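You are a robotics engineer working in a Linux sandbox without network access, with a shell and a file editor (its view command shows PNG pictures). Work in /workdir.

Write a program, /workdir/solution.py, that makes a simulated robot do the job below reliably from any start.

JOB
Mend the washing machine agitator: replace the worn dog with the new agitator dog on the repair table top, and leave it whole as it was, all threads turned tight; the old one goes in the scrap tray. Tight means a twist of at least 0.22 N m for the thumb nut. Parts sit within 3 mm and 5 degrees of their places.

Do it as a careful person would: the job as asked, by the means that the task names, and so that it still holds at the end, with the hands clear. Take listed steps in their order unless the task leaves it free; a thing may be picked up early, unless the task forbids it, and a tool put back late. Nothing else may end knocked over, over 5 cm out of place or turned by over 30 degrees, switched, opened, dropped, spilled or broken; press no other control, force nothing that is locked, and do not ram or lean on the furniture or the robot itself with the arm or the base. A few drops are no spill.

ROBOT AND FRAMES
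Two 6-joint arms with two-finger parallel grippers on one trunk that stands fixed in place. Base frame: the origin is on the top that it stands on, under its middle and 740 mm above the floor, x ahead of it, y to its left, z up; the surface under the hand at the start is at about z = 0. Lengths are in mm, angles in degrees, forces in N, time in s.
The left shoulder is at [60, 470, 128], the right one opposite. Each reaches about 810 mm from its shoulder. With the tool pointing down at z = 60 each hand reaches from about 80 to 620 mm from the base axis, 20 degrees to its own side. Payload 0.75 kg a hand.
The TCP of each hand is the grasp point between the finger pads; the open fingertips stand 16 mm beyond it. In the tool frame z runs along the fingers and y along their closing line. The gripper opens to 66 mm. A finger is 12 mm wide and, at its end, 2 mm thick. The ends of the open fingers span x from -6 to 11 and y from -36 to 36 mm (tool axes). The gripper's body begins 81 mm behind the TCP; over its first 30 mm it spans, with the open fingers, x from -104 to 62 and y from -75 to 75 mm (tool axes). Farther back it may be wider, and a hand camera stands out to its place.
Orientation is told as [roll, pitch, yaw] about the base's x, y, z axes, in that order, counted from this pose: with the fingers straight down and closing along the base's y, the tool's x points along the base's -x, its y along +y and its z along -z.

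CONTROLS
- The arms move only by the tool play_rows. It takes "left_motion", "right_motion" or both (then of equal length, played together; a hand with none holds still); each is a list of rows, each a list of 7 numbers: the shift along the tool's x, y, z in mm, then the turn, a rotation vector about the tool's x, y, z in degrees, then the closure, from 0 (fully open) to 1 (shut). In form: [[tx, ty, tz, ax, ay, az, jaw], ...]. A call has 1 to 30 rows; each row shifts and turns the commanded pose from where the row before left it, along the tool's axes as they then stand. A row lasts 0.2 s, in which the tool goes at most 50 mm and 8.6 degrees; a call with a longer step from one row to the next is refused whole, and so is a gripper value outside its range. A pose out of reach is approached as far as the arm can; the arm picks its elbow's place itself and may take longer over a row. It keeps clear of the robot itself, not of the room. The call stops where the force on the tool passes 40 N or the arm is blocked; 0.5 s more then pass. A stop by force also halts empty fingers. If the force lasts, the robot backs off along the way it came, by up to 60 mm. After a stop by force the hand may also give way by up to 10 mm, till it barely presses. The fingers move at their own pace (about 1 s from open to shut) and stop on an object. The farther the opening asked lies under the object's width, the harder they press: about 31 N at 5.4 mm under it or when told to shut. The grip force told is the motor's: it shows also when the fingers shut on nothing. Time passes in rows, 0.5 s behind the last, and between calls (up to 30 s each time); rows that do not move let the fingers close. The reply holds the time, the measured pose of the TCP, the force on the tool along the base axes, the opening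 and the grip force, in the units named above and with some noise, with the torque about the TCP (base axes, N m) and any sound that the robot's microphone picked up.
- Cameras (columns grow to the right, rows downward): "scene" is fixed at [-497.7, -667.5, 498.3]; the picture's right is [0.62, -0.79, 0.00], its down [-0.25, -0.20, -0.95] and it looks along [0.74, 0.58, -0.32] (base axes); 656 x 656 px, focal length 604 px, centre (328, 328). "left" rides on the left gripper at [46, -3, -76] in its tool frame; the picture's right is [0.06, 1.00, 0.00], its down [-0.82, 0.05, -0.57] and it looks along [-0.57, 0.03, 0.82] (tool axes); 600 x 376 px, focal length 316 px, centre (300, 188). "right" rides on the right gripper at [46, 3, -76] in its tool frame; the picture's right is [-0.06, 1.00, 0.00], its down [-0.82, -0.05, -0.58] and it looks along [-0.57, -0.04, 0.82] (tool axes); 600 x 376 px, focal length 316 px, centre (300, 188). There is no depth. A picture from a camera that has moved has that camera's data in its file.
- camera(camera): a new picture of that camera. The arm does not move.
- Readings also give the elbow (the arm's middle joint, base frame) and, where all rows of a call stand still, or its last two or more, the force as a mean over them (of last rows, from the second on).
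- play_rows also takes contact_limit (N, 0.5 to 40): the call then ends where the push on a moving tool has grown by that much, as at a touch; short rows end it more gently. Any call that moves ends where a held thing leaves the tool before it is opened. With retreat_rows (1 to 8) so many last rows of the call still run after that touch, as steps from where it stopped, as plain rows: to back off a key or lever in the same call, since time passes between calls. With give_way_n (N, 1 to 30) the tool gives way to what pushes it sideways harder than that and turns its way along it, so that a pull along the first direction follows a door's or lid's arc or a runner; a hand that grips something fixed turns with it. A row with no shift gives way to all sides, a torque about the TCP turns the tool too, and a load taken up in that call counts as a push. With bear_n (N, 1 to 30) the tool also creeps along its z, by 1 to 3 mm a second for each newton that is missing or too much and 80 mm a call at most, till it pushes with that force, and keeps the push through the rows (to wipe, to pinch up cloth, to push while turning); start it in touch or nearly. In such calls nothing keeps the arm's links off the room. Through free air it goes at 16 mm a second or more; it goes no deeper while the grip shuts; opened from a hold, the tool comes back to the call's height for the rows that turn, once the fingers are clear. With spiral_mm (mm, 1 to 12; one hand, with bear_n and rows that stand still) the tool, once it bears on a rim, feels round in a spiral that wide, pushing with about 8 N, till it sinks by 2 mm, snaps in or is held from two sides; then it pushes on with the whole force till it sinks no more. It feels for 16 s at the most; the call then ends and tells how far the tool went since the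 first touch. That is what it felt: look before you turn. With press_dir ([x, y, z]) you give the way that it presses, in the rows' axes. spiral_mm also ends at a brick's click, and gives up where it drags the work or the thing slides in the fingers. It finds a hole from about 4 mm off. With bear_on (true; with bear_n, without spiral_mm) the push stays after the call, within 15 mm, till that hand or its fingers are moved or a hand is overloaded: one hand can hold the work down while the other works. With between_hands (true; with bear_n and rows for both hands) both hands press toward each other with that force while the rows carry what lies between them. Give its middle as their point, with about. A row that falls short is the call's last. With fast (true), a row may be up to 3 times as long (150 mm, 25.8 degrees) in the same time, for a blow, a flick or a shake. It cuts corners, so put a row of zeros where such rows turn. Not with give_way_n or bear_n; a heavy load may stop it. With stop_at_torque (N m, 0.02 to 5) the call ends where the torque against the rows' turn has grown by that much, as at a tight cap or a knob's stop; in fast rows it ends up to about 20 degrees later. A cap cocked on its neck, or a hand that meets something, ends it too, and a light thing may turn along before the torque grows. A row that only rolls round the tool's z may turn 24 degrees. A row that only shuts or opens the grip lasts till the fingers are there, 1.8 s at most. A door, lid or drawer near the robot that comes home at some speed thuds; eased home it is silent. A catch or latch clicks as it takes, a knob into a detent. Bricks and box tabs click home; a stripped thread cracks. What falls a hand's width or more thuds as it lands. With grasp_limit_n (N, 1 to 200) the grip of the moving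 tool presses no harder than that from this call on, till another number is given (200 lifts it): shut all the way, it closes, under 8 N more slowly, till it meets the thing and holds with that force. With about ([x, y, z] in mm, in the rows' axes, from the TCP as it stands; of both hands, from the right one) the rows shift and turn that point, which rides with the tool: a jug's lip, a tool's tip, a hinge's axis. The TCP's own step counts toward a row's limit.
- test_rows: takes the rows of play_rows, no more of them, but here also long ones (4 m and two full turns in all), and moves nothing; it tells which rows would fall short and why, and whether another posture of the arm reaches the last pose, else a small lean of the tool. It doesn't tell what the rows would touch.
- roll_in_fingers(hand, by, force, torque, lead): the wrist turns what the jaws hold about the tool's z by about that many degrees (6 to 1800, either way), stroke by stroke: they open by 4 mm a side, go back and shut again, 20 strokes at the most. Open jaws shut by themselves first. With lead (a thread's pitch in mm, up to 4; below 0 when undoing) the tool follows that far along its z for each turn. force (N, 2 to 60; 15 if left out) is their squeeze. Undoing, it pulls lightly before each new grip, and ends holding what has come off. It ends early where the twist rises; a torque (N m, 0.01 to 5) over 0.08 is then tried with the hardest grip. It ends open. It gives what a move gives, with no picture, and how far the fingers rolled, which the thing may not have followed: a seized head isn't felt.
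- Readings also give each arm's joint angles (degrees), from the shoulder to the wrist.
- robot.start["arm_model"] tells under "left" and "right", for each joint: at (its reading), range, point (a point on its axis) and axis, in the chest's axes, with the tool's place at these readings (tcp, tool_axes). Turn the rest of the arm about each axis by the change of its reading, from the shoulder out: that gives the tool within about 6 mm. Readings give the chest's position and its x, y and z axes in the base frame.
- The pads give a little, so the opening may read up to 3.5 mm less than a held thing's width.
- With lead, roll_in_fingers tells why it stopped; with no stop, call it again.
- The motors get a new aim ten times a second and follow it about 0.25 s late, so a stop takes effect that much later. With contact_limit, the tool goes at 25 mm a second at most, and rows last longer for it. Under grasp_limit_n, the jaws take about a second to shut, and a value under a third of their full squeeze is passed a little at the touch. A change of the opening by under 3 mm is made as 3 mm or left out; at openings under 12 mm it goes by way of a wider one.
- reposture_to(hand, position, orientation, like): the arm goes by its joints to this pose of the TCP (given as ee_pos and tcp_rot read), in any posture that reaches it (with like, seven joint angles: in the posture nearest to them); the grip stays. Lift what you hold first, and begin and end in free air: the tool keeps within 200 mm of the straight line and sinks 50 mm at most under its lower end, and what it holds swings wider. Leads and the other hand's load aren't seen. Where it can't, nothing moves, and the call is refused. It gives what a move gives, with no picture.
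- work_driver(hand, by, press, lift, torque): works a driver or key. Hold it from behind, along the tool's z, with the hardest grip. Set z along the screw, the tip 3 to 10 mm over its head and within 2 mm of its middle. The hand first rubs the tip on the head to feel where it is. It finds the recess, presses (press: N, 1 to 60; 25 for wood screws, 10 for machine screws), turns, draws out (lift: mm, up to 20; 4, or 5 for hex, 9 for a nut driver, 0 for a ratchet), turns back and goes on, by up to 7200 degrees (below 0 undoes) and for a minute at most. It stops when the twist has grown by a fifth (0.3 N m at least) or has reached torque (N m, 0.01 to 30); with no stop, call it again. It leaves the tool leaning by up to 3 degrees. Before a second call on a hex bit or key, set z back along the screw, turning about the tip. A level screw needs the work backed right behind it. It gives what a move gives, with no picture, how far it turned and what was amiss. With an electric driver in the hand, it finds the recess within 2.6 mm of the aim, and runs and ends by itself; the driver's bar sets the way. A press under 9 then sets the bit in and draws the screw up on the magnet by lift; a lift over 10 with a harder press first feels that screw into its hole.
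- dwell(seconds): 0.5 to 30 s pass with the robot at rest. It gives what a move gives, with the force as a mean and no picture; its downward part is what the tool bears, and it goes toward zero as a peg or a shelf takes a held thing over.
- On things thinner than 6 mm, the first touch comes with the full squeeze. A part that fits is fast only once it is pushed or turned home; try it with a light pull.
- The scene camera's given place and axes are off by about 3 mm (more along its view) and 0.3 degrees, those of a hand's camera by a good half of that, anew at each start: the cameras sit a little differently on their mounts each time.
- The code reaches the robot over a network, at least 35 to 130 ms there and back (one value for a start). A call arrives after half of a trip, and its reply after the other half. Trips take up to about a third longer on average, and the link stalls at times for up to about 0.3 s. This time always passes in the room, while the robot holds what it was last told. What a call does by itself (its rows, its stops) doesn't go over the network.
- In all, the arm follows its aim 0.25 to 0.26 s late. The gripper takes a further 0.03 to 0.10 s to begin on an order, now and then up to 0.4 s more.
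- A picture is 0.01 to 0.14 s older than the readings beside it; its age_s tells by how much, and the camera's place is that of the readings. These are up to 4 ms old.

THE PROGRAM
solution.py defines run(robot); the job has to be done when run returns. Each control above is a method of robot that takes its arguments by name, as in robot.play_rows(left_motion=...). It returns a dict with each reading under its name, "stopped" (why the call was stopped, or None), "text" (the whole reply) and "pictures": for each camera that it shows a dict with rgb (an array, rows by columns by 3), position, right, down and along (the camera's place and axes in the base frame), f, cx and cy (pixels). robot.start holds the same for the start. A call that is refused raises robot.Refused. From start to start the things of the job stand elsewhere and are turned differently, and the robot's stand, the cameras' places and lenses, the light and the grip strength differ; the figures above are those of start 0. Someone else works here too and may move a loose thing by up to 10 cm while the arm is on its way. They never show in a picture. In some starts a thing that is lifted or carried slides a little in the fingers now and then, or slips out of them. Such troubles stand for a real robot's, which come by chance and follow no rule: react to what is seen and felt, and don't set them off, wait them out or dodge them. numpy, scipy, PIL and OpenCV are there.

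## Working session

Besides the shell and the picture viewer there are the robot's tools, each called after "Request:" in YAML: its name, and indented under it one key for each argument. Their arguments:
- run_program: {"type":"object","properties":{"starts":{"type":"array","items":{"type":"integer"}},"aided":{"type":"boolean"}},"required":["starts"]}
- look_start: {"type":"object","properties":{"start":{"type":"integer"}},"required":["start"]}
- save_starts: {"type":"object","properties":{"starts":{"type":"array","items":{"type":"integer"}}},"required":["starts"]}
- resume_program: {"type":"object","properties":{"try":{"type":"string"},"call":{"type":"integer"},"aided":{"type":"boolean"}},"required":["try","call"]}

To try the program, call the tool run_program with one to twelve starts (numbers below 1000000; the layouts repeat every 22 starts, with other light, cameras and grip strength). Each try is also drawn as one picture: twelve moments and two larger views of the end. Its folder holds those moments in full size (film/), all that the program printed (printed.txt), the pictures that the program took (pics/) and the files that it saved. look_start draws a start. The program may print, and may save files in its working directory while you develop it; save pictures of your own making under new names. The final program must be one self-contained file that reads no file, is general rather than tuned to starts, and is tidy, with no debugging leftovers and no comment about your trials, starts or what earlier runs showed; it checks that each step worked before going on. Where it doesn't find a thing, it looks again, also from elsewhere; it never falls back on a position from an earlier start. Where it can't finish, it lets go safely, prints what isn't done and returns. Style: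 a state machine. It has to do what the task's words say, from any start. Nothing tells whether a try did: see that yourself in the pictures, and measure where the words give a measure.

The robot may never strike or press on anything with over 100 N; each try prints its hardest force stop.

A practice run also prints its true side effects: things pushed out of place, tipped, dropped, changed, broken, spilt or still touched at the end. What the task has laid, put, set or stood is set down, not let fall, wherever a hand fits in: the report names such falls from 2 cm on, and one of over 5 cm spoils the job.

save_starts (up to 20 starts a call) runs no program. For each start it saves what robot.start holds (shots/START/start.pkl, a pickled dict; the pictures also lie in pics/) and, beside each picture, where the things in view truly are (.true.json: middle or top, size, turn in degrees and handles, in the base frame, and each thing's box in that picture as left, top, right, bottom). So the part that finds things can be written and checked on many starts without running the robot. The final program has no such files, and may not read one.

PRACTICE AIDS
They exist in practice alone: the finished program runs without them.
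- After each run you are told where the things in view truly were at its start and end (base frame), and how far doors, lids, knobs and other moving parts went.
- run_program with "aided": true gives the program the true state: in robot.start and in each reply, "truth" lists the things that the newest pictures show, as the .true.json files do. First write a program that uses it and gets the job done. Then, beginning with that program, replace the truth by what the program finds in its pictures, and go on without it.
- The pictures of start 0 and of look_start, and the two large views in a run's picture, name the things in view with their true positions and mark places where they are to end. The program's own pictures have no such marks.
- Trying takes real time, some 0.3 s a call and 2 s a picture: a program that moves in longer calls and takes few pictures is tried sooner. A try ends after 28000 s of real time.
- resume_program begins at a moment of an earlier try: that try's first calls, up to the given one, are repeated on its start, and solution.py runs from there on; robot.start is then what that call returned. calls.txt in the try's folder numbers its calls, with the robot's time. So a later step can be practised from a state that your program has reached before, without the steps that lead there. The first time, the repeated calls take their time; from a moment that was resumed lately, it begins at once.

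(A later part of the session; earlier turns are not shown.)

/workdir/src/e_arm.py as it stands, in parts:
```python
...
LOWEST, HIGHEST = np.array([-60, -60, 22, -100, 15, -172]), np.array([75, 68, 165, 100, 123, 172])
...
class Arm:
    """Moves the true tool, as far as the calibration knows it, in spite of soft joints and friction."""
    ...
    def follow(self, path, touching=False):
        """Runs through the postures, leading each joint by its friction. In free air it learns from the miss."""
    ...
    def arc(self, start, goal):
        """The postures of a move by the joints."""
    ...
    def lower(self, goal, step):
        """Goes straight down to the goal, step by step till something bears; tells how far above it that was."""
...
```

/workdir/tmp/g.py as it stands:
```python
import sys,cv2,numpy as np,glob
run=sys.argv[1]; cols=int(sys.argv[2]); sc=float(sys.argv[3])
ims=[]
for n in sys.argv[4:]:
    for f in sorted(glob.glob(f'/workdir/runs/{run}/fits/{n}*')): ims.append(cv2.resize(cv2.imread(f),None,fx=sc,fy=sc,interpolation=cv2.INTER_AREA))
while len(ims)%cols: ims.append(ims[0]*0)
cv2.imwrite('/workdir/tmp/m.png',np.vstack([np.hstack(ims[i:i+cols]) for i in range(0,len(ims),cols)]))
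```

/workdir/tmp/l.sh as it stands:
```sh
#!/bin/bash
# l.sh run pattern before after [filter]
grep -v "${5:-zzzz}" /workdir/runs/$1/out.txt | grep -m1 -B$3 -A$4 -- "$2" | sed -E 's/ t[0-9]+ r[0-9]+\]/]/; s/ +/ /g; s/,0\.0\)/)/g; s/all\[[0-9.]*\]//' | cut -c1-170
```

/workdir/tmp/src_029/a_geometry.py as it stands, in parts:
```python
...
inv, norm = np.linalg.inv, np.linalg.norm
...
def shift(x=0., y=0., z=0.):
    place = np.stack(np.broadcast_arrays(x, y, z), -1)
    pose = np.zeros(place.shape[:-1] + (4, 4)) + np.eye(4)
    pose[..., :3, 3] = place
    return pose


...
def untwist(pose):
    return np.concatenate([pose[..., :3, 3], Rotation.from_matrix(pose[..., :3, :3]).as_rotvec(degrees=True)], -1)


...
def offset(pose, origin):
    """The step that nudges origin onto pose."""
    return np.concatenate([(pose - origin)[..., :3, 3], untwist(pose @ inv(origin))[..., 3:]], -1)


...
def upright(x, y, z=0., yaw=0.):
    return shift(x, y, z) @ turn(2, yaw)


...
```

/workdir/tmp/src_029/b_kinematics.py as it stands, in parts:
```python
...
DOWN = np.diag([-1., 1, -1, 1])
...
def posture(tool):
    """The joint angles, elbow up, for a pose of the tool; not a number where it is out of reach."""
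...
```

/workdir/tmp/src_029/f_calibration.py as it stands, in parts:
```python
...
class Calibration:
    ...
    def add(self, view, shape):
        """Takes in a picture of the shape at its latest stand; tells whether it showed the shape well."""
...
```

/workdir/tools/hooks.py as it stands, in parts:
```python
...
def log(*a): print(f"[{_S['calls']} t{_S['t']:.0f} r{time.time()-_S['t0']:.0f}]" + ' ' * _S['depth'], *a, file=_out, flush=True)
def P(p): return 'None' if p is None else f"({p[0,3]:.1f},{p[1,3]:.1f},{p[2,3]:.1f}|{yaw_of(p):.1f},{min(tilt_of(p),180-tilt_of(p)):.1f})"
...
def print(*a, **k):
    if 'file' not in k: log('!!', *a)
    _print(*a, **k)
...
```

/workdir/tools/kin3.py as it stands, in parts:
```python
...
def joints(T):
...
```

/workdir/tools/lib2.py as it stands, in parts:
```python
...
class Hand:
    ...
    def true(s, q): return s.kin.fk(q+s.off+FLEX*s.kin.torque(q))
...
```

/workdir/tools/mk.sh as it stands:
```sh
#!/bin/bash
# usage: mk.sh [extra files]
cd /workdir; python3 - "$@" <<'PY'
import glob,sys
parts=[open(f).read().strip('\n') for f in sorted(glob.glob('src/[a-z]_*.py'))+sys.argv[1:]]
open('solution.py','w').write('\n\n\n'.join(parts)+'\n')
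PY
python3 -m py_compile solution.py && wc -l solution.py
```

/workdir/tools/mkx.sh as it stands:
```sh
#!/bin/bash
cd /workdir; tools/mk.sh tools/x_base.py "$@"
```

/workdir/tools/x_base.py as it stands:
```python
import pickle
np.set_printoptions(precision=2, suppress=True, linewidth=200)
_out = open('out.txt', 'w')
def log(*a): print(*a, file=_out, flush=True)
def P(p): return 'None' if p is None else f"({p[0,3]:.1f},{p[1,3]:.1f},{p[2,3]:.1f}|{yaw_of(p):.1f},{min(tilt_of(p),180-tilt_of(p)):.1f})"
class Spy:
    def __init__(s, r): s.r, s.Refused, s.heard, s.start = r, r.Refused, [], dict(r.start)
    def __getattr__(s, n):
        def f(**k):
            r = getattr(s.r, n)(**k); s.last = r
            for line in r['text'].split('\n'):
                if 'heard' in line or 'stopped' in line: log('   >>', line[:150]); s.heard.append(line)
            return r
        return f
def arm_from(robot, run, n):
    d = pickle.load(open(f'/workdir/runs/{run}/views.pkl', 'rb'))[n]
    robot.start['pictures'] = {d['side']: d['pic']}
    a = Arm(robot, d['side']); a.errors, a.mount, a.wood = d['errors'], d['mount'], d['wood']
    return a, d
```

View /workdir/start0/pics/000_scene.png

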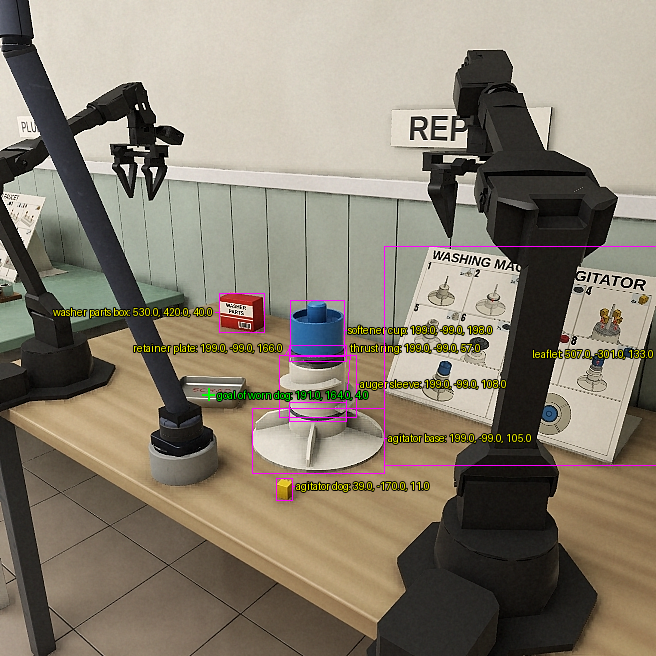

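```bash
cd /workdir; cat > tmp/lay.py <<'E'
import json,glob,numpy as np
for s in range(22):
    T={}
    for f in glob.glob(f'/workdir/shots/{s}/pics/*.true.json'):
        d=json.load(open(f)); d=d if isinstance(d,list) else d.get('things',d)
        for o in d: T[o['name']]=o
    def p(k):
        o=T.get(k)
        if not o: return '   -   '
        c=o.get('centre') or o.get('top'); return f"({c[0]:.0f},{c[1]:.0f}|{o.get('yaw',0):.0f})"
    print(s,*[k[:9]+p(k) for k in ('agitator base','agitator dog','scrap','leaflet','washer parts box')],[k for k in T if k not in ('agitator base','agitator dog','scrap','leaflet','washer parts box','softener cup','retainer plate','thrust ring','auger sleeve')])
print(T['washer parts box'] if 'washer parts box' in T else '')
E
python3 tmp/lay.py
cat > tmp/x_j1.py <<'E'
HIGHEST[0] = 130
def run(robot):
    robot = Spy(robot)
    for side in ('right', 'left'):
        a = Arm(robot, side); s = a.sign
        def to(x, y, z, yaw):
            g = upright(x, y * s, z, yaw * s) @ DOWN
            try:
                a.follow(a.arc(a.pose, g)); log(side, P(g), 'miss', offset(a.pose, g), a.joints.round(), robot.last[side + '_joint angles'], robot.last[side + '_force'])
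            except Exception as e: log(side, P(g), 'EXC', e, P(a.pose), a.joints.round(), robot.last['text'][:400])
        to(150, 280, 300, -60); to(40, 220, 300, -90); to(40, 200, 150, -90); to(40, 170, 80, -90); to(40, 170, 80, 0); to(40, 170, 80, -180);  to(0, 190, 80, -90); to(-40, 200, 80, -90); to(20, 150, 80, -180); to(40, 220, 300, -90); to(260, 470, 360, 0)
E
tools/mkx.sh tmp/x_j1.py
```

```text
0 agitator (199,-99|-104) agitator (39,-170|13) scrap(191,164|-56) leaflet(507,-301|-91) washer pa(530,420|-78) []
1 agitator (142,231|-90) agitator    -    scrap(253,484|-64) leaflet(411,-129|-75) washer pa   -    ['scrap tray']
2 agitator (86,-255|-90) agitator (237,-472|92) scrap(129,3|-93) leaflet(395,-541|-80) washer pa(480,320|-78) []
3 agitator (103,222|-113) agitator (271,-76|-169) scrap(260,537|-111) leaflet(420,-197|-97) washer pa   -    ['scrap tray']
4 agitator (131,-230|-128) agitator    -    scrap(146,127|-123) leaflet(441,-528|-92) washer pa(530,320|-78) []
5 agitator (107,-213|-58) agitator (270,-486|-122) scrap(204,95|-87) leaflet(440,-599|-90) washer pa(530,320|-78) []
6 agitator (249,17|-87) agitator (158,-273|50) scrap(371,261|-129) leaflet(409,-355|-90) washer pa   -    ['scrap tray']
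7 agitator (203,244|-55) agitator (212,-98|154) scrap(270,486|-80) leaflet(429,-154|-98) washer pa   -    ['scrap tray']
8 agitator (166,186|-106) agitator (140,11|71) scrap(364,425|-63) leaflet   -    washer pa   -    ['scrap tray']
9 agitator (197,-115|-95) agitator (200,-362|-146) scrap(212,225|-107) leaflet(443,-407|-87) washer pa(530,420|-78) ['scrap tray']
10 agitator (204,224|-54) agitator (171,-53|-124) scrap(279,531|-90) leaflet   -    washer pa   -    ['scrap tray']
11 agitator (77,231|-143) agitator (217,-67|102) scrap(239,477|-87) leaflet(472,-136|-73) washer pa   -    ['scrap tray']
12 agitator (195,7|-106) agitator (235,-280|149) scrap(313,289|-83) leaflet(448,-371|-91) washer pa   -    ['scrap tray']
13 agitator (131,-220|-118) agitator (240,-414|-165) scrap(251,28|-64) leaflet(412,-406|-85) washer pa(530,320|-78) []
14 agitator (91,212|-125) agitator (161,-62|-134) scrap(229,458|-96) leaflet(362,-219|-104) washer pa   -    ['scrap tray']
15 agitator (216,-103|-117) agitator (240,-401|45) scrap(166,227|-113) leaflet(390,-488|-95) washer pa(530,420|-78) ['scrap tray']
16 agitator (150,235|-68) agitator (176,-31|168) scrap(288,500|-128) leaflet(392,-224|-75) washer pa   -    ['scrap tray']
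17 agitator (83,201|-91) agitator (178,-128|33) scrap(226,537|-78) leaflet(416,-114|-75) washer pa   -    ['scrap tray']
18 agitator (211,-142|-57) agitator (19,-205|105) scrap(299,141|-84) leaflet(525,-411|-87) washer pa(530,420|-78) []
19 agitator (194,-45|-94) agitator (209,-341|10) scrap(154,279|-119) leaflet(482,-334|-102) washer pa(530,420|-78) ['scrap tray']
20 agitator (152,211|-109) agitator (279,-5|-3) scrap(264,472|-110) leaflet(446,10|-80) washer pa   -    ['scrap tray']
21 agitator (36,-238|-86) agitator (224,-323|-166) scrap(230,105|-101) leaflet(435,-354|-88) washer pa(480,370|-78) []
{'name': 'washer parts box', 'centre': [480.0, 370.0, 40.0], 'size': [100.0, 50.0, 80.0], 'yaw': -78.0, 'tilt': 0, 'foot_top_z': [0.0, 80.0], 'box': [187, 130, 281, 197]}
1710 solution.py
```

Request:
run_program:
  starts: [0]
  aided: true

```text
start 0: the program ran to its end; ended at 28 s after 22 calls; force stops 0; side effects: none; picture: runs/031_start0/film.png
truly, at the start (base frame, mm): agitator base middle [199.0, -99.0, 105.0], turned -104.0 degrees; thrust ring middle [199.0, -99.0, 57.0], turned -104.0 degrees; agitator dog middle [39.0, -170.0, 11.0], turned 13.0 degrees; auger sleeve middle [199.0, -99.0, 108.0], turned -104.0 degrees; retainer plate middle [199.0, -99.0, 166.0], turned -104.0 degrees; softener cup middle [199.0, -99.0, 198.0], turned -104.0 degrees; scrap top [191.0, 164.0, 4.0], turned -56.0 degrees; leaflet middle [507.0, -301.0, 133.0], turned -91.0 degrees; washer parts box middle [530.0, 420.0, 40.0], turned -78.0 degrees
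truly, at the end (base frame, mm): agitator base middle [199.0, -99.0, 105.0], turned -104.0 degrees; thrust ring middle [199.0, -99.0, 57.0], turned -104.0 degrees; agitator dog middle [39.0, -170.0, 11.0], turned 13.0 degrees; auger sleeve middle [199.0, -99.0, 108.0], turned -104.0 degrees; retainer plate middle [199.0, -99.0, 166.0], turned -104.0 degrees; softener cup middle [199.0, -99.0, 198.0], turned -104.0 degrees; scrap top [191.0, 164.0, 4.0], turned -56.0 degrees; leaflet middle [507.0, -301.0, 133.0], turned -91.0 degrees; washer parts box middle [530.0, 420.0, 40.0], turned -78.0 degrees
```

```bash
cd /workdir; cat runs/031_start0/out.txt | cut -c1-260
```

```text
right (150.0,-280.0,300.0|60.0,0.0) miss [-1.57 -0.76 -1.3  -0.3   0.06  0.2 ] [ 65. -26. 102.  -0. 105.   5.] [65.0, -26.5, 0.0, 101.9, -0.1, 104.9, 4.7] [-0.7, 0.6, -0.3]
right (40.0,-220.0,300.0|90.0,0.0) EXC the right arm was stopped: out of reach (112.1,-251.8,298.8|72.0,0.1) [ 76. -24. 100.   0. 104.   4.] t: 4.2
left_ee_pos: [300.5, 470.5, 358.7]
left_tcp_rot: [0.1, 1.0, -0.1]
left_force: [-0.8, 0.2, -1.5]
left_torque: [0.02, -0.04, -0.01]
left_finger_gap: 65.9
left_gripper_force: 0.1
left_joint angles: [0.0, -16.5, 0.0, 81.7, -0.1, 115.9, -0.2]
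left_elbow: [31.8, 470.1, 433.1]
right_ee_pos: [112.1, -251.9, 298.8]
right_tcp_rot: [0.1, 0.1, 72.0]
right_force: [0.1, -2.8, -3.0]
right_torque: [-0.03, 
right (40.0,-200.0,150.0|90.0,0.0) EXC the right arm was stopped: out of reach (111.8,-251.4,298.9|72.0,0.1) [ 77. -24. 100.   0. 104.   5.] t: 5.0
left_ee_pos: [300.5, 470.5, 358.8]
left_tcp_rot: [0.1, 1.0, -0.1]
left_force: [-1.7, 0.0, -1.8]
left_torque: [0.03, -0.05, 0.01]
left_finger_gap: 65.9
left_gripper_force: 0.0
left_joint angles: [0.0, -16.5, 0.0, 81.7, -0.1, 115.9, -0.2]
left_elbow: [31.8, 470.1, 433.1]
right_ee_pos: [111.8, -251.5, 298.9]
right_tcp_rot: [0.1, 0.1, 72.0]
right_force: [0.4, -3.1, -1.8]
right_torque: [-0.07, -
right (40.0,-170.0,80.0|90.0,0.0) EXC the right arm was stopped: out of reach (111.8,-251.3,299.0|72.0,0.1) [ 77. -24. 100.   0. 104.   5.] t: 5.8
left_ee_pos: [300.6, 470.5, 358.8]
left_tcp_rot: [0.1, 1.0, -0.1]
left_force: [-1.0, 0.2, -1.2]
left_torque: [0.01, -0.07, 0.03]
left_finger_gap: 65.9
left_gripper_force: 0.0
left_joint angles: [0.0, -16.5, 0.0, 81.7, -0.1, 115.9, -0.2]
left_elbow: [31.8, 470.1, 433.1]
right_ee_pos: [111.8, -251.4, 299.0]
right_tcp_rot: [0.1, 0.0, 72.0]
right_force: [0.5, -2.3, -1.6]
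right_torque: [-0.1, 0.
right (40.0,-170.0,80.0|-0.0,0.0) EXC the right arm was stopped: out of reach (111.8,-251.3,299.1|72.0,0.1) [ 77. -24. 100.   0. 104.   5.] t: 6.6
left_ee_pos: [300.6, 470.5, 358.8]
left_tcp_rot: [0.1, 1.0, -0.1]
left_force: [-2.3, -0.3, -1.6]
left_torque: [0.05, -0.05, 0.02]
left_finger_gap: 65.9
left_gripper_force: 0.0
left_joint angles: [0.0, -16.5, 0.0, 81.6, -0.1, 115.9, -0.2]
left_elbow: [31.8, 470.1, 433.1]
right_ee_pos: [111.8, -251.4, 299.1]
right_tcp_rot: [0.1, 0.0, 72.0]
right_force: [0.0, -3.0, -2.5]
right_torque: [-0.05, 
right (40.0,-170.0,80.0|180.0,0.0) EXC the right arm was stopped: out of reach (112.0,-251.4,299.0|72.1,0.1) [ 77. -24. 100.   0. 104.   4.] t: 7.4
left_ee_pos: [300.6, 470.5, 358.9]
left_tcp_rot: [0.1, 1.0, -0.1]
left_force: [-1.7, -0.3, -1.2]
left_torque: [0.03, -0.05, 0.02]
left_finger_gap: 65.9
left_gripper_force: 0.0
left_joint angles: [-0.1, -16.5, 0.0, 81.6, -0.1, 115.9, -0.2]
left_elbow: [31.8, 470.1, 433.1]
right_ee_pos: [112.0, -251.5, 299.0]
right_tcp_rot: [0.1, 0.0, 72.1]
right_force: [-0.1, -2.7, -2.5]
right_torque: [-0.06
right (0.0,-190.0,80.0|90.0,0.0) EXC the right arm was stopped: out of reach (112.0,-251.3,299.1|72.1,0.1) [ 77. -24. 100.   0. 104.   4.] t: 8.2
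left_ee_pos: [300.6, 470.5, 358.9]
left_tcp_rot: [0.1, 1.0, -0.1]
left_force: [-1.5, 0.3, -1.4]
left_torque: [0.04, -0.04, 0.0]
left_finger_gap: 65.9
left_gripper_force: 0.2
left_joint angles: [-0.1, -16.5, 0.0, 81.6, -0.1, 115.9, -0.2]
left_elbow: [31.8, 470.1, 433.1]
right_ee_pos: [112.0, -251.4, 299.1]
right_tcp_rot: [0.1, 0.0, 72.1]
right_force: [0.1, -3.1, -2.4]
right_torque: [-0.07, 0
right (-40.0,-200.0,80.0|90.0,0.0) EXC the right arm was stopped: out of reach (111.9,-251.3,299.2|72.1,0.1) [ 77. -24. 100.   0. 104.   4.] t: 9.0
left_ee_pos: [300.6, 470.5, 358.9]
left_tcp_rot: [0.1, 1.0, -0.1]
left_force: [-1.7, -0.6, -1.5]
left_torque: [0.01, -0.07, 0.0]
left_finger_gap: 65.9
left_gripper_force: 0.1
left_joint angles: [-0.1, -16.5, 0.0, 81.6, -0.1, 115.9, -0.2]
left_elbow: [31.8, 470.1, 433.1]
right_ee_pos: [111.9, -251.4, 299.2]
right_tcp_rot: [0.1, 0.0, 72.1]
right_force: [0.2, -2.6, -1.7]
right_torque: [-0.1, 0
right (20.0,-150.0,80.0|180.0,0.0) EXC the right arm was stopped: out of reach (111.9,-251.2,299.2|72.1,0.1) [ 77. -24. 100.   0. 104.   4.] t: 9.8
left_ee_pos: [300.6, 470.5, 358.9]
left_tcp_rot: [0.1, 1.0, -0.1]
left_force: [-1.0, 0.7, -1.1]
left_torque: [0.01, -0.01, 0.02]
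left_finger_gap: 65.9
left_gripper_force: 0.0
left_joint angles: [-0.1, -16.5, 0.0, 81.6, -0.1, 115.9, -0.2]
left_elbow: [31.8, 470.1, 433.1]
right_ee_pos: [111.9, -251.3, 299.2]
right_tcp_rot: [0.1, 0.0, 72.1]
right_force: [0.1, -2.6, -1.6]
right_torque: [-0.07, 
right (40.0,-220.0,300.0|90.0,0.0) EXC the right arm was stopped: out of reach (111.9,-251.1,299.3|72.1,0.2) [ 77. -24. 100.   0. 104.   4.] t: 10.6
left_ee_pos: [300.6, 470.5, 358.9]
left_tcp_rot: [0.1, 1.0, -0.1]
left_force: [-1.2, 1.0, -1.0]
left_torque: [0.06, -0.05, -0.02]
left_finger_gap: 65.9
left_gripper_force: 0.1
left_joint angles: [-0.1, -16.5, 0.0, 81.6, -0.1, 115.9, -0.2]
left_elbow: [31.8, 470.1, 433.1]
right_ee_pos: [111.9, -251.2, 299.3]
right_tcp_rot: [0.1, -0.1, 72.1]
right_force: [0.1, -1.8, -1.6]
right_torque: [-0.0
right (260.0,-470.0,360.0|-0.0,0.0) miss [ 0.55  3.4  -1.6  -0.1   0.08  0.6 ] [  1. -24.  88.  -0. 116.   0.] [1.1, -24.1, 0.0, 88.1, -0.1, 116.2, 0.4] [-1.8, -0.2, -3.0]
left (150.0,280.0,300.0|-60.0,0.0) miss [ 1.12  1.06 -1.5   0.2   0.23  0.2 ] [-64. -26. 102.  -0. 105.  -4.] [64.1, -26.4, 0.0, 101.9, 0.1, 104.8, 4.2] [0.2, 0.7, -0.2]
left (40.0,220.0,300.0|-90.0,0.0) EXC the left arm was stopped: out of reach (113.1,252.3,299.9|-71.5,0.1) [-76. -24. 100.  -0. 104.  -5.] t: 18.3
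left_ee_pos: [113.1, 252.3, 299.9]
left_tcp_rot: [0.0, 0.1, -71.5]
left_force: [-0.6, 2.6, -4.4]
left_torque: [-0.02, -0.03, 0.04]
left_finger_gap: 65.9
left_gripper_force: 0.0
left_joint angles: [76.2, -23.8, 0.0, 99.7, 0.0, 104.3, 4.7]
left_elbow: [44.0, 535.0, 427.0]
left hand out of reach, approached as far as the arm can: row 3 (row 3: the arm would meet the robot's body; short by 26.
left (40.0,200.0,150.0|-90.0,0.0) EXC the left arm was stopped: out of reach (113.1,252.1,300.0|-71.5,0.1) [-76. -24. 100.  -0. 104.  -5.] t: 19.1
left_ee_pos: [113.1, 252.1, 300.0]
left_tcp_rot: [0.0, 0.1, -71.5]
left_force: [0.7, 2.2, -0.9]
left_torque: [0.09, -0.05, 0.04]
left_finger_gap: 65.9
left_gripper_force: 0.1
left_joint angles: [76.2, -23.8, 0.0, 99.6, 0.0, 104.3, 4.7]
left_elbow: [43.9, 534.0, 427.0]
left hand out of reach, approached as far as the arm can: row 1 (row 1: the arm would meet the robot's body; short by 31.0 
left (40.0,170.0,80.0|-90.0,0.0) EXC the left arm was stopped: out of reach (113.1,252.0,300.0|-71.5,0.1) [-76. -24. 100.  -0. 104.  -5.] t: 19.9
left_ee_pos: [113.1, 252.0, 300.0]
left_tcp_rot: [0.0, 0.1, -71.5]
left_force: [0.1, 2.1, -1.5]
left_torque: [0.1, -0.02, 0.02]
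left_finger_gap: 65.9
left_gripper_force: 0.1
left_joint angles: [76.2, -23.8, 0.0, 99.6, 0.0, 104.3, 4.7]
left_elbow: [43.9, 534.0, 427.0]
left hand out of reach, approached as far as the arm can: row 1 (row 1: the arm would meet the robot's body; short by 37.0 m
left (40.0,170.0,80.0|-0.0,0.0) EXC the left arm was stopped: out of reach (113.1,252.0,300.1|-71.5,0.1) [-76. -24. 100.  -0. 104.  -5.] t: 20.7
left_ee_pos: [113.1, 252.0, 300.1]
left_tcp_rot: [0.0, 0.1, -71.5]
left_force: [1.1, 2.3, -0.1]
left_torque: [0.08, 0.01, 0.01]
left_finger_gap: 65.9
left_gripper_force: 0.1
left_joint angles: [76.2, -23.8, 0.0, 99.6, 0.0, 104.3, 4.7]
left_elbow: [43.9, 534.0, 427.0]
left hand out of reach, approached as far as the arm can: row 1 (row 1: the arm would meet the robot's body; short by 27.0 m
left (40.0,170.0,80.0|-180.0,0.0) EXC the left arm was stopped: out of reach (113.0,251.9,300.1|-71.5,0.1) [-76. -24. 100.  -0. 104.  -5.] t: 21.5
left_ee_pos: [113.0, 251.9, 300.1]
left_tcp_rot: [0.0, 0.1, -71.5]
left_force: [-0.3, 2.7, -1.8]
left_torque: [0.06, 0.03, 0.01]
left_finger_gap: 65.9
left_gripper_force: 0.1
left_joint angles: [76.3, -23.7, 0.0, 99.6, 0.0, 104.3, 4.7]
left_elbow: [43.9, 534.0, 427.0]
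left hand out of reach, approached as far as the arm can: row 1 (row 1: the arm would meet the robot's body; short by 20.0 
left (0.0,190.0,80.0|-90.0,0.0) EXC the left arm was stopped: out of reach (113.0,251.9,300.2|-71.5,0.1) [-76. -24. 100.  -0. 104.  -5.] t: 22.3
left_ee_pos: [113.0, 251.9, 300.2]
left_tcp_rot: [0.0, 0.1, -71.5]
left_force: [1.1, 1.6, -1.3]
left_torque: [0.03, 0.0, 0.03]
left_finger_gap: 65.9
left_gripper_force: 0.1
left_joint angles: [76.3, -23.7, 0.0, 99.6, 0.0, 104.3, 4.7]
left_elbow: [43.9, 534.0, 427.0]
left hand out of reach, approached as far as the arm can: row 1 (row 1: the arm would meet the robot's body; short by 36.0 mm
left (-40.0,200.0,80.0|-90.0,0.0) EXC the left arm was stopped: out of reach (113.0,251.8,300.2|-71.5,0.1) [-76. -24. 100.  -0. 104.  -5.] t: 23.1
left_ee_pos: [113.0, 251.8, 300.2]
left_tcp_rot: [0.0, 0.1, -71.5]
left_force: [-0.5, 3.2, -1.1]
left_torque: [0.07, -0.02, 0.03]
left_finger_gap: 65.9
left_gripper_force: 0.0
left_joint angles: [76.3, -23.7, 0.0, 99.6, 0.1, 104.3, 4.7]
left_elbow: [43.9, 534.0, 427.0]
left hand out of reach, approached as far as the arm can: row 1 (row 1: the arm would meet the robot's body; short by 34.0
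left (20.0,150.0,80.0|-180.0,0.0) EXC the left arm was stopped: out of reach (113.2,251.6,300.4|-71.5,0.0) [-76. -24. 100.   0. 104.  -5.] t: 23.9
left_ee_pos: [113.2, 251.7, 300.4]
left_tcp_rot: [0.0, 0.0, -71.5]
left_force: [0.5, 2.6, -1.9]
left_torque: [0.06, -0.01, 0.02]
left_finger_gap: 65.9
left_gripper_force: 0.0
left_joint angles: [76.3, -23.7, 0.0, 99.6, 0.1, 104.3, 4.7]
left_elbow: [43.9, 534.0, 427.0]
left hand out of reach, approached as far as the arm can: row 1 (row 1: the arm would meet the robot's body; short by 20.0 
left (40.0,220.0,300.0|-90.0,0.0) EXC the left arm was stopped: out of reach (113.2,251.6,300.5|-71.5,0.0) [-76. -24. 100.   0. 104.  -5.] t: 24.7
left_ee_pos: [113.2, 251.7, 300.5]
left_tcp_rot: [0.0, 0.0, -71.5]
left_force: [0.7, 2.1, -1.6]
left_torque: [0.04, 0.0, -0.01]
left_finger_gap: 65.9
left_gripper_force: 0.0
left_joint angles: [76.3, -23.7, 0.0, 99.5, 0.1, 104.3, 4.7]
left_elbow: [43.9, 534.0, 427.0]
left hand out of reach, approached as far as the arm can: row 1 (row 1: the arm would meet the robot's body; short by 28.0 m
left (260.0,470.0,360.0|-0.0,0.0) miss [-0.75 -2.4  -0.2  -0.1  -0.02 -0.4 ] [ -1. -24.  88.  -0. 116.  -0.] [0.6, -24.4, 0.0, 88.0, 0.1, 116.5, 0.2] [0.2, 0.9, -1.3]
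```

```bash
cd /workdir; cat > tmp/x_j1.py <<'E'
def run(robot):
    a = Arm(robot, 'right'); seen = set()
    a.follow(a.arc(a.pose, upright(200, -280, 120, 50) @ DOWN))
    for z in (25, 150):
      for yaw in (90, 0, 180):
        log('z', z, 'yaw', yaw)
        for x in (160, 130, 100, 70, 40, 10, -20):
            row = ''
            for y in range(-300, -59, 30):
                g = shift(-60, 470, -128) @ upright(x, y, z, yaw) @ DOWN
                st = untwist(inv(a.command) @ g)
                r = robot.test_rows(right_motion=[[*map(float, st), 0.]]); t = r['text']
                ok = 'short' not in t or 'none' in t.lower() or 'no row' in t.lower()
                k = re.sub(r'[-\d.]+', '#', t)
                if k not in seen: seen.add(k); log('   TEXT', x, y, t)
                row += f" {list(sorted(seen)).index(k) if 0 else ('.' if ok else 'P' if 'another posture' in t and 'no other' not in t else 'X')}{posture(g)[0]:4.0f}"
            log(f'{x:4d}', row)
E
tools/mkx.sh tmp/x_j1.py
```

```text
1716 solution.py
```

Request:
run_program:
  starts: [0]
  aided: true

```text
start 0: the program ran to its end; ended at 39 s after 379 calls; force stops 0; side effects: none; picture: runs/032_start0/film.png
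truly, at the start (base frame, mm): agitator base middle [199.0, -99.0, 105.0], turned -104.0 degrees; thrust ring middle [199.0, -99.0, 57.0], turned -104.0 degrees; agitator dog middle [39.0, -170.0, 11.0], turned 13.0 degrees; auger sleeve middle [199.0, -99.0, 108.0], turned -104.0 degrees; retainer plate middle [199.0, -99.0, 166.0], turned -104.0 degrees; softener cup middle [199.0, -99.0, 198.0], turned -104.0 degrees; scrap top [191.0, 164.0, 4.0], turned -56.0 degrees; leaflet middle [507.0, -301.0, 133.0], turned -91.0 degrees; washer parts box middle [530.0, 420.0, 40.0], turned -78.0 degrees
truly, at the end (base frame, mm): agitator base middle [199.0, -99.0, 105.0], turned -104.0 degrees; thrust ring middle [199.0, -99.0, 57.0], turned -104.0 degrees; agitator dog middle [39.0, -170.0, 11.0], turned 13.0 degrees; auger sleeve middle [199.0, -99.0, 108.0], turned -104.0 degrees; retainer plate middle [199.0, -99.0, 166.0], turned -104.0 degrees; softener cup middle [199.0, -99.0, 198.0], turned -104.0 degrees; scrap top [191.0, 164.0, 4.0], turned -56.0 degrees; leaflet middle [507.0, -301.0, 133.0], turned -91.0 degrees; washer parts box middle [530.0, 420.0, 40.0], turned -78.0 degrees
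```

```bash
cd /workdir; cat runs/032_start0/out.txt | cut -c1-400
```

```text
z 25 yaw 90
   TEXT 160 -300 every row is in reach
 160  .  60 .  63 .  67 .  69 .  71 .  73 .  74 .  75 .  76
   TEXT 130 -150 right hand would fall short: row 1 (row 1: the arm would meet the robot's body; short by 7.0 mm and 2.0 degrees; no clear posture reaches the last pose from here; it does with the tool turned by [-11.0, 11.0, 0.0] degrees about the base axes)
 130  .  68 .  71 .  73 .  75 .  76 X  78 X  79 X  80 X  80
 100  .  77 X  79 X  80 X  81 X  82 X  83 X  83 X  84 X  84
  70  X  87 X  87 X  88 X  88 X  88 X  88 X  88 X  88 X  89
   TEXT 40 -120 right hand would fall short: row 1 (row 1: the arm would meet the robot's body; short by 129.0 mm and 21.0 degrees; no clear posture reaches the last pose from here)
  40  X  97 X  96 X  95 X  94 X  94 X  94 X  93 X  93 X  93
  10  X 106 X 104 X 102 X 101 X 100 X  99 X  98 X  97 X  97
 -20  X 115 X 112 X 109 X 107 X 105 X 104 X 103 X 102 X 101
z 25 yaw 0
 160  .  60 .  63 .  67 .  69 .  71 .  73 .  74 .  75 .  76
 130  .  68 .  71 .  73 .  75 .  76 X  78 X  79 X  80 X  80
 100  .  77 X  79 X  80 X  81 X  82 X  83 X  83 X  84 X  84
  70  X  87 X  87 X  88 X  88 X  88 X  88 X  88 X  88 X  89
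  40  X  97 X  96 X  95 X  94 X  94 X  94 X  93 X  93 X  93
  10  X 106 X 104 X 102 X 101 X 100 X  99 X  98 X  97 X  97
 -20  X 115 X 112 X 109 X 107 X 105 X 104 X 103 X 102 X 101
z 25 yaw 180
 160  .  60 .  63 .  67 .  69 .  71 .  73 .  74 .  75 .  76
 130  .  68 .  71 .  73 .  75 .  76 X  78 X  79 X  80 X  80
 100  .  77 X  79 X  80 X  81 X  82 X  83 X  83 X  84 X  84
  70  X  87 X  87 X  88 X  88 X  88 X  88 X  88 X  88 X  89
  40  X  97 X  96 X  95 X  94 X  94 X  94 X  93 X  93 X  93
  10  X 106 X 104 X 102 X 101 X 100 X  99 X  98 X  97 X  97
 -20  X 115 X 112 X 109 X 107 X 105 X 104 X 103 X 102 X 101
z 150 yaw 90
 160  .  60 .  63 .  67 .  69 .  71 .  73 .  74 .  75 .  76
 130  .  68 .  71 .  73 .  75 .  76 X  78 X  79 X  80 X  80
 100  .  77 X  79 X  80 X  81 X  82 X  83 X  83 X  84 X  84
  70  X  87 X  87 X  88 X  88 X  88 X  88 X  88 X  88 X  89
  40  X  97 X  96 X  95 X  94 X  94 X  94 X  93 X  93 X  93
  10  X 106 X 104 X 102 X 101 X 100 X  99 X  98 X  97 X  97
 -20  X 115 X 112 X 109 X 107 X 105 X 104 X 103 X 102 X 101
z 150 yaw 0
 160  .  60 .  63 .  67 .  69 .  71 .  73 .  74 .  75 .  76
 130  .  68 .  71 .  73 .  75 .  76 X  78 X  79 X  80 X  80
 100  .  77 X  79 X  80 X  81 X  82 X  83 X  83 X  84 X  84
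  70  X  87 X  87 X  88 X  88 X  88 X  88 X  88 X  88 X  89
  40  X  97 X  96 X  95 X  94 X  94 X  94 X  93 X  93 X  93
  10  X 106 X 104 X 102 X 101 X 100 X  99 X  98 X  97 X  97
 -20  X 115 X 112 X 109 X 107 X 105 X 104 X 103 X 102 X 101
z 150 yaw 180
 160  .  60 .  63 .  67 .  69 .  71 .  73 .  74 .  75 .  76
 130  .  68 .  71 .  73 .  75 .  76 X  78 X  79 X  80 X  80
 100  .  77 X  79 X  80 X  81 X  82 X  83 X  83 X  84 X  84
  70  X  87 X  87 X  88 X  88 X  88 X  88 X  88 X  88 X  89
  40  X  97 X  96 X  95 X  94 X  94 X  94 X  93 X  93 X  93
  10  X 106 X 104 X 102 X 101 X 100 X  99 X  98 X  97 X  97
 -20  X 115 X 112 X 109 X 107 X 105 X 104 X 103 X 102 X 101
```

```bash
cd /workdir; tmp/l.sh 030_start1 'STATE DOG_IN' 3 60 settle; grep -m1 workplace runs/030_start1/out.txt; grep 'sight.*new dog' runs/030_start1/out.txt | head -3;  echo; grep -m1 workplace runs/030_start18/out.txt; cat runs/030_start18/printed.txt
```

```text
[314] release left
[316] grip 32.0 -> 32.2 (247.4,482.8,35.4|-2.2,3.2)
[318] sight worn dog (249.3,482.4,8.3|178.2) 14.0 -> True (247.7,481.5,7.7|177.7) T(250,482,4|176,0) #67 e0.79 c0.38 all[0.79, 0.45]
[318] STATE DOG_IN cpu 33 mem 274
[318] put_on new dog
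[320] fly left (174.5,212.3,245.0|2.3) -> miss [ 1.78 -0.87 -0.84] q [-66. -14. 103. -1. 91. -69.]
[321] sight agitator (201.9,213.4,-0.3|-177.7) 14.0 -> True (199.2,212.9,-0.3|-178.3) T(204,211,0|-89,0) #68 e0.77 c0.58 
[321] approach new dog 
[322] grip 32.0 -> 32.2 (176.3,211.4,244.3|2.2,0.3)
[325] fly left (58.6,-64.3,56.7|-148.8,52.0) -> miss [-0.5 0.22 -2.42] q [-74. 35. 89. -62. 57. 108.]
[326] sight new dog (52.5,-68.0,0.2|-148.8) 14.0 -> True (56.6,-68.2,-1.9|-147.0) T(52,-67,0|-149,0) #69 e0.93 c0.30 all[0.93, 0.37, 0.47, 0.39]
[332] lower (62.6,-64.3,19.6|-147.0,52.0) 7.0 -> -0.2 at (62.6,-63.6,19.4|-146.8,51.9) F 1.7
[333] sight new dog (56.6,-68.2,-1.9|-147.0) 14.0 -> True (57.1,-68.8,-1.1|-149.4) T(52,-67,0|-149,0) #70 e0.84 c-0.16 all[0.84, 0.62, 0.55, 0.59]
[339] grip 0.0 -> 17.2 (63.1,-65.4,19.7|-149.4,51.9)
[339] lift left
[342] pull 25.0 -> True F -4.6 (63.1,-65.3,26.2|-149.2,51.9)
[345] behold new dog change [ 0.25 -0.07 2.22 0.3 6.62 0.06] hold [12.4 -0.07 20.47] (56.1,-70.3,29.7|-149.4,6.9) T(53,-68,32|-152,0) #71 e0.84 c0.47 
[345] set_down left (490.0,585.0,0.0|-60.0)
[348] fly left (484.5,594.5,56.2|-59.7,58.6) -> miss [-2.02 -0.01 -0.83] q [ 38. 31. 100. -61. 74. 128.]
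[349] behold new dog change [ 0.41 -0.03 -1.25 0.21 -0.06 0.38] hold [12.81 -0.1 19.22] (487.3,586.1,34.4|-60.3) T(487,582,26|-62,5) #72 e0.87 c0.50 
[352] lower (485.2,593.4,11.0|-59.3,58.6) 3.0 -> 29.1 at (486.5,595.5,40.0|-59.5,58.6) F 11.9
[352] !! While trying to set in the new dog: the new dog meets something above the table.
[352] recover 
[353] set_down left (490.0,600.0,0.0|-60.0)
[354] fly left (485.2,608.4,56.0|-59.3,58.6) -> miss [-2.4 0.22 -1.65] q [ 40. 33. 98. -60. 75. 127.]
[355] behold new dog change [ 0.07 -0.05 -0.14 0.3 0.02 0.09] hold [12.88 -0.15 19.07] (487.3,600.3,33.3|-59.8,0.7) T(487,596,24|-61,5) #73 e0.89 c0.44 
[358] lower (485.2,608.3,10.9|-59.0,58.6) 3.0 -> 29.5 at (487.7,610.1,40.4|-59.1,58.7) F 12.9
[358] !! While trying to set in the new dog: the new dog meets something above the table.
[358] recover 
[359] set_down left (490.0,600.0,0.0|-60.0)
[360] fly left (485.2,608.3,55.9|-59.0,58.6) -> miss [-0.66 -2.01 -0.83] q [ 39. 33. 98. -60. 75. 127.]
[361] behold new dog change [-0.02 -0.1 0.01 0.34 0.01 0.16] hold [12.87 -0.25 19.09] (489.1,597.9,34.2|-60.7,0.4) T(489,594,25|-62,5) #74 e0.93 c0.43 
[364] lower (485.2,608.3,10.9|-58.7,58.6) 3.0 -> 28.4 at (487.5,607.7,39.4|-59.2,58.9) F 12.2
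[364] !! While trying to set in the new dog: the new dog meets something above the table.
[364] recover 
[365] set_down left (490.0,600.0,0.0|-60.0)
[366] fly left (485.2,608.3,55.9|-58.7,58.6) -> miss [-0.54 0.12 -1.01] q [ 40. 33. 98. -60. 75. 127.]
[367] behold new dog change [ 1. -0.11 1.05 0.41 0.8 -0.3 ] hold [13.86 -0.35 20.13] (489.5,599.7,32.6|-60.3,1.1) T(489,596,24|-61,6) #75 e0.96 c0.49 
[370] lower (484.8,608.8,12.2|-58.5,59.4) 3.0 -> 18.0 at (484.9,608.6,30.2|-58.2,59.9) F 7.7
[370] !! While trying to set in the new dog: the new dog meets something above the table.
[370] recover 
[371] set_down left (490.0,600.0,0.0|-60.0)
[372] fly left (484.8,608.8,57.2|-58.5,59.4) -> miss [-1.57 0.75 -0.52] q [ 40. 32. 99. -61. 75. 128.]
[373] behold new dog change [-0.04 -0.02 0.06 0.34 -0.03 0.17] hold [13.82 -0.37 20.19] (488.4,600.6,34.5|-60.2,0.3) T(488,597,26|-60,7) #76 e0.95 c0.48 
[377] lower (484.7,608.9,12.2|-58.1,59.4) 3.0 -> 18.2 at (485.2,608.9,30.4|-58.0,59.7) F 7.7
[377] !! While trying to set in the new dog: the new dog meets something above the table.
[377] recover 
[378] set_down left (490.0,600.0,0.0|-60.0)
[379] fly left (484.7,608.9,57.2|-58.1,59.4) -> miss [-0.36 1.1 -0.33] q [ 40. 32. 99. -61. 75. 128.]
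[380] behold new dog change [-0.03 -0.01 0.02 0.34 -0.03 -0.13] hold [13.8 -0.38 20.21] (489.6,601.1,34.7|-60.0,0.4) T(489,597,26|-60,7) #77 e0.96 c0.50 
[383] lower (484.6,608.8,12.2|-57.9,59.4) 3.0 -> 18.1 at (484.7,608.3,30.3|-57.9,59.5) F 6.2
[383] !! While trying to set in the new dog: the new dog meets something above the table.
[383] withdraw 
[384] set_down left (490.0,600.0,0.0|-60.0)
[385] fly left (484.6,608.8,57.2|-57.9,59.4) -> miss [-0.4 0.34 0.59] q [ 40. 32. 99. -62. 74. 129.]
[386] behold new dog change [-0.02 -0.05 0.07 0.21 0.05 0.26] hold [13.78 -0.43 20.28] (489.6,600.3,35.6|-60.3,0.2) T(489,596,27|-60,7) #78 e0.96 c0.47 
[389] lower (484.5,608.9,12.2|-57.5,59.4) 3.0 -> 18.1 at (485.8,609.1,30.3|-57.6,59.6) F 5.9
[390] fly left (260.0,470.0,360.0|-0.0) -> miss [0.11 0.9 0.79] q [ -0. -23. 88. -1. 115. -1.]
[390] !! Not done: set in the new dog; put on the sleeve; put on the retainer; screw the nut tight; press on the cup; slide the agitator back.
[390] end cpu 36 mem 274
[58 t147 r259]  workplace  -> left (206.9,209.4,0.0|-0.0,0.0) sleeve(440.0,275.0,0.0|60.0,0.0) retainer(440.0,475.0,0.0|60.0,0.0) nut(340.0,600.0,0.0|60.0,0.0) cup(315.0,350.0,0.0|120.0,0.0)
[58 t147 r254]   sight  new dog (52.0,-72.0,0.0|-0.0,0.0) 18.0 -> True (52.5,-68.0,0.2|-148.8,0.0) T(52,-67,0|-149,0) #24 e0.76 c0.70 all[0.59, 0.59, 0.76, 0.76]
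[326 t526 r1107]   sight  new dog (52.5,-68.0,0.2|-148.8,0.0) 14.0 -> True (56.6,-68.2,-1.9|-147.0,0.0) T(52,-67,0|-149,0) #69 e0.93 c0.30 all[0.93, 0.37, 0.47, 0.39]
[333 t533 r1117]   sight  new dog (56.6,-68.2,-1.9|-147.0,0.0) 14.0 -> True (57.1,-68.8,-1.1|-149.4,0.0) T(52,-67,0|-149,0) #70 e0.84 c-0.16 all[0.84, 0.62, 0.55, 0.59]

[53 t130 r250]  workplace  -> right (227.9,-259.4,0.0|-0.0,0.0) sleeve(290.0,-500.0,0.0|-60.0,0.0) retainer(315.0,-50.0,0.0|-0.0,0.0) nut(165.0,-600.0,0.0|-120.0,0.0) cup(465.0,-100.0,0.0|-0.0,0.0)
While trying to put the worn dog in the scrap tray: the worn dog was missed by the fingers.
While trying to put the worn dog in the scrap tray: the worn dog was missed by the fingers.
While trying to put the worn dog in the scrap tray: the worn dog was missed by the fingers.
While trying to put the worn dog in the scrap tray: the worn dog was missed by the fingers.
While trying to set in the new dog: row 1 steps farther than a row can; nothing moved.
While trying to set in the new dog: row 1 steps farther than a row can; nothing moved.
While trying to set in the new dog: row 1 steps farther than a row can; nothing moved.
While trying to set in the new dog: row 1 steps farther than a row can; nothing moved.
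While trying to set in the new dog: row 1 steps farther than a row can; nothing moved.
While trying to set in the new dog: row 1 steps farther than a row can; nothing moved.
Not done: set in the new dog; put on the sleeve; put on the retainer; screw the nut tight; press on the cup; slide the agitator back.
```

```bash
cd /workdir; python3 tmp/g.py 030_start1 2 0.55 072 073 075 071; ls runs/030_start1/film
```

```text
00_0s.png
01_28s.png
02_58s.png
03_95s.png
04_120s.png
05_159s.png
06_201s.png
07_253s.png
08_317s.png
09_417s.png
10_514s.png
11_607s.png
```

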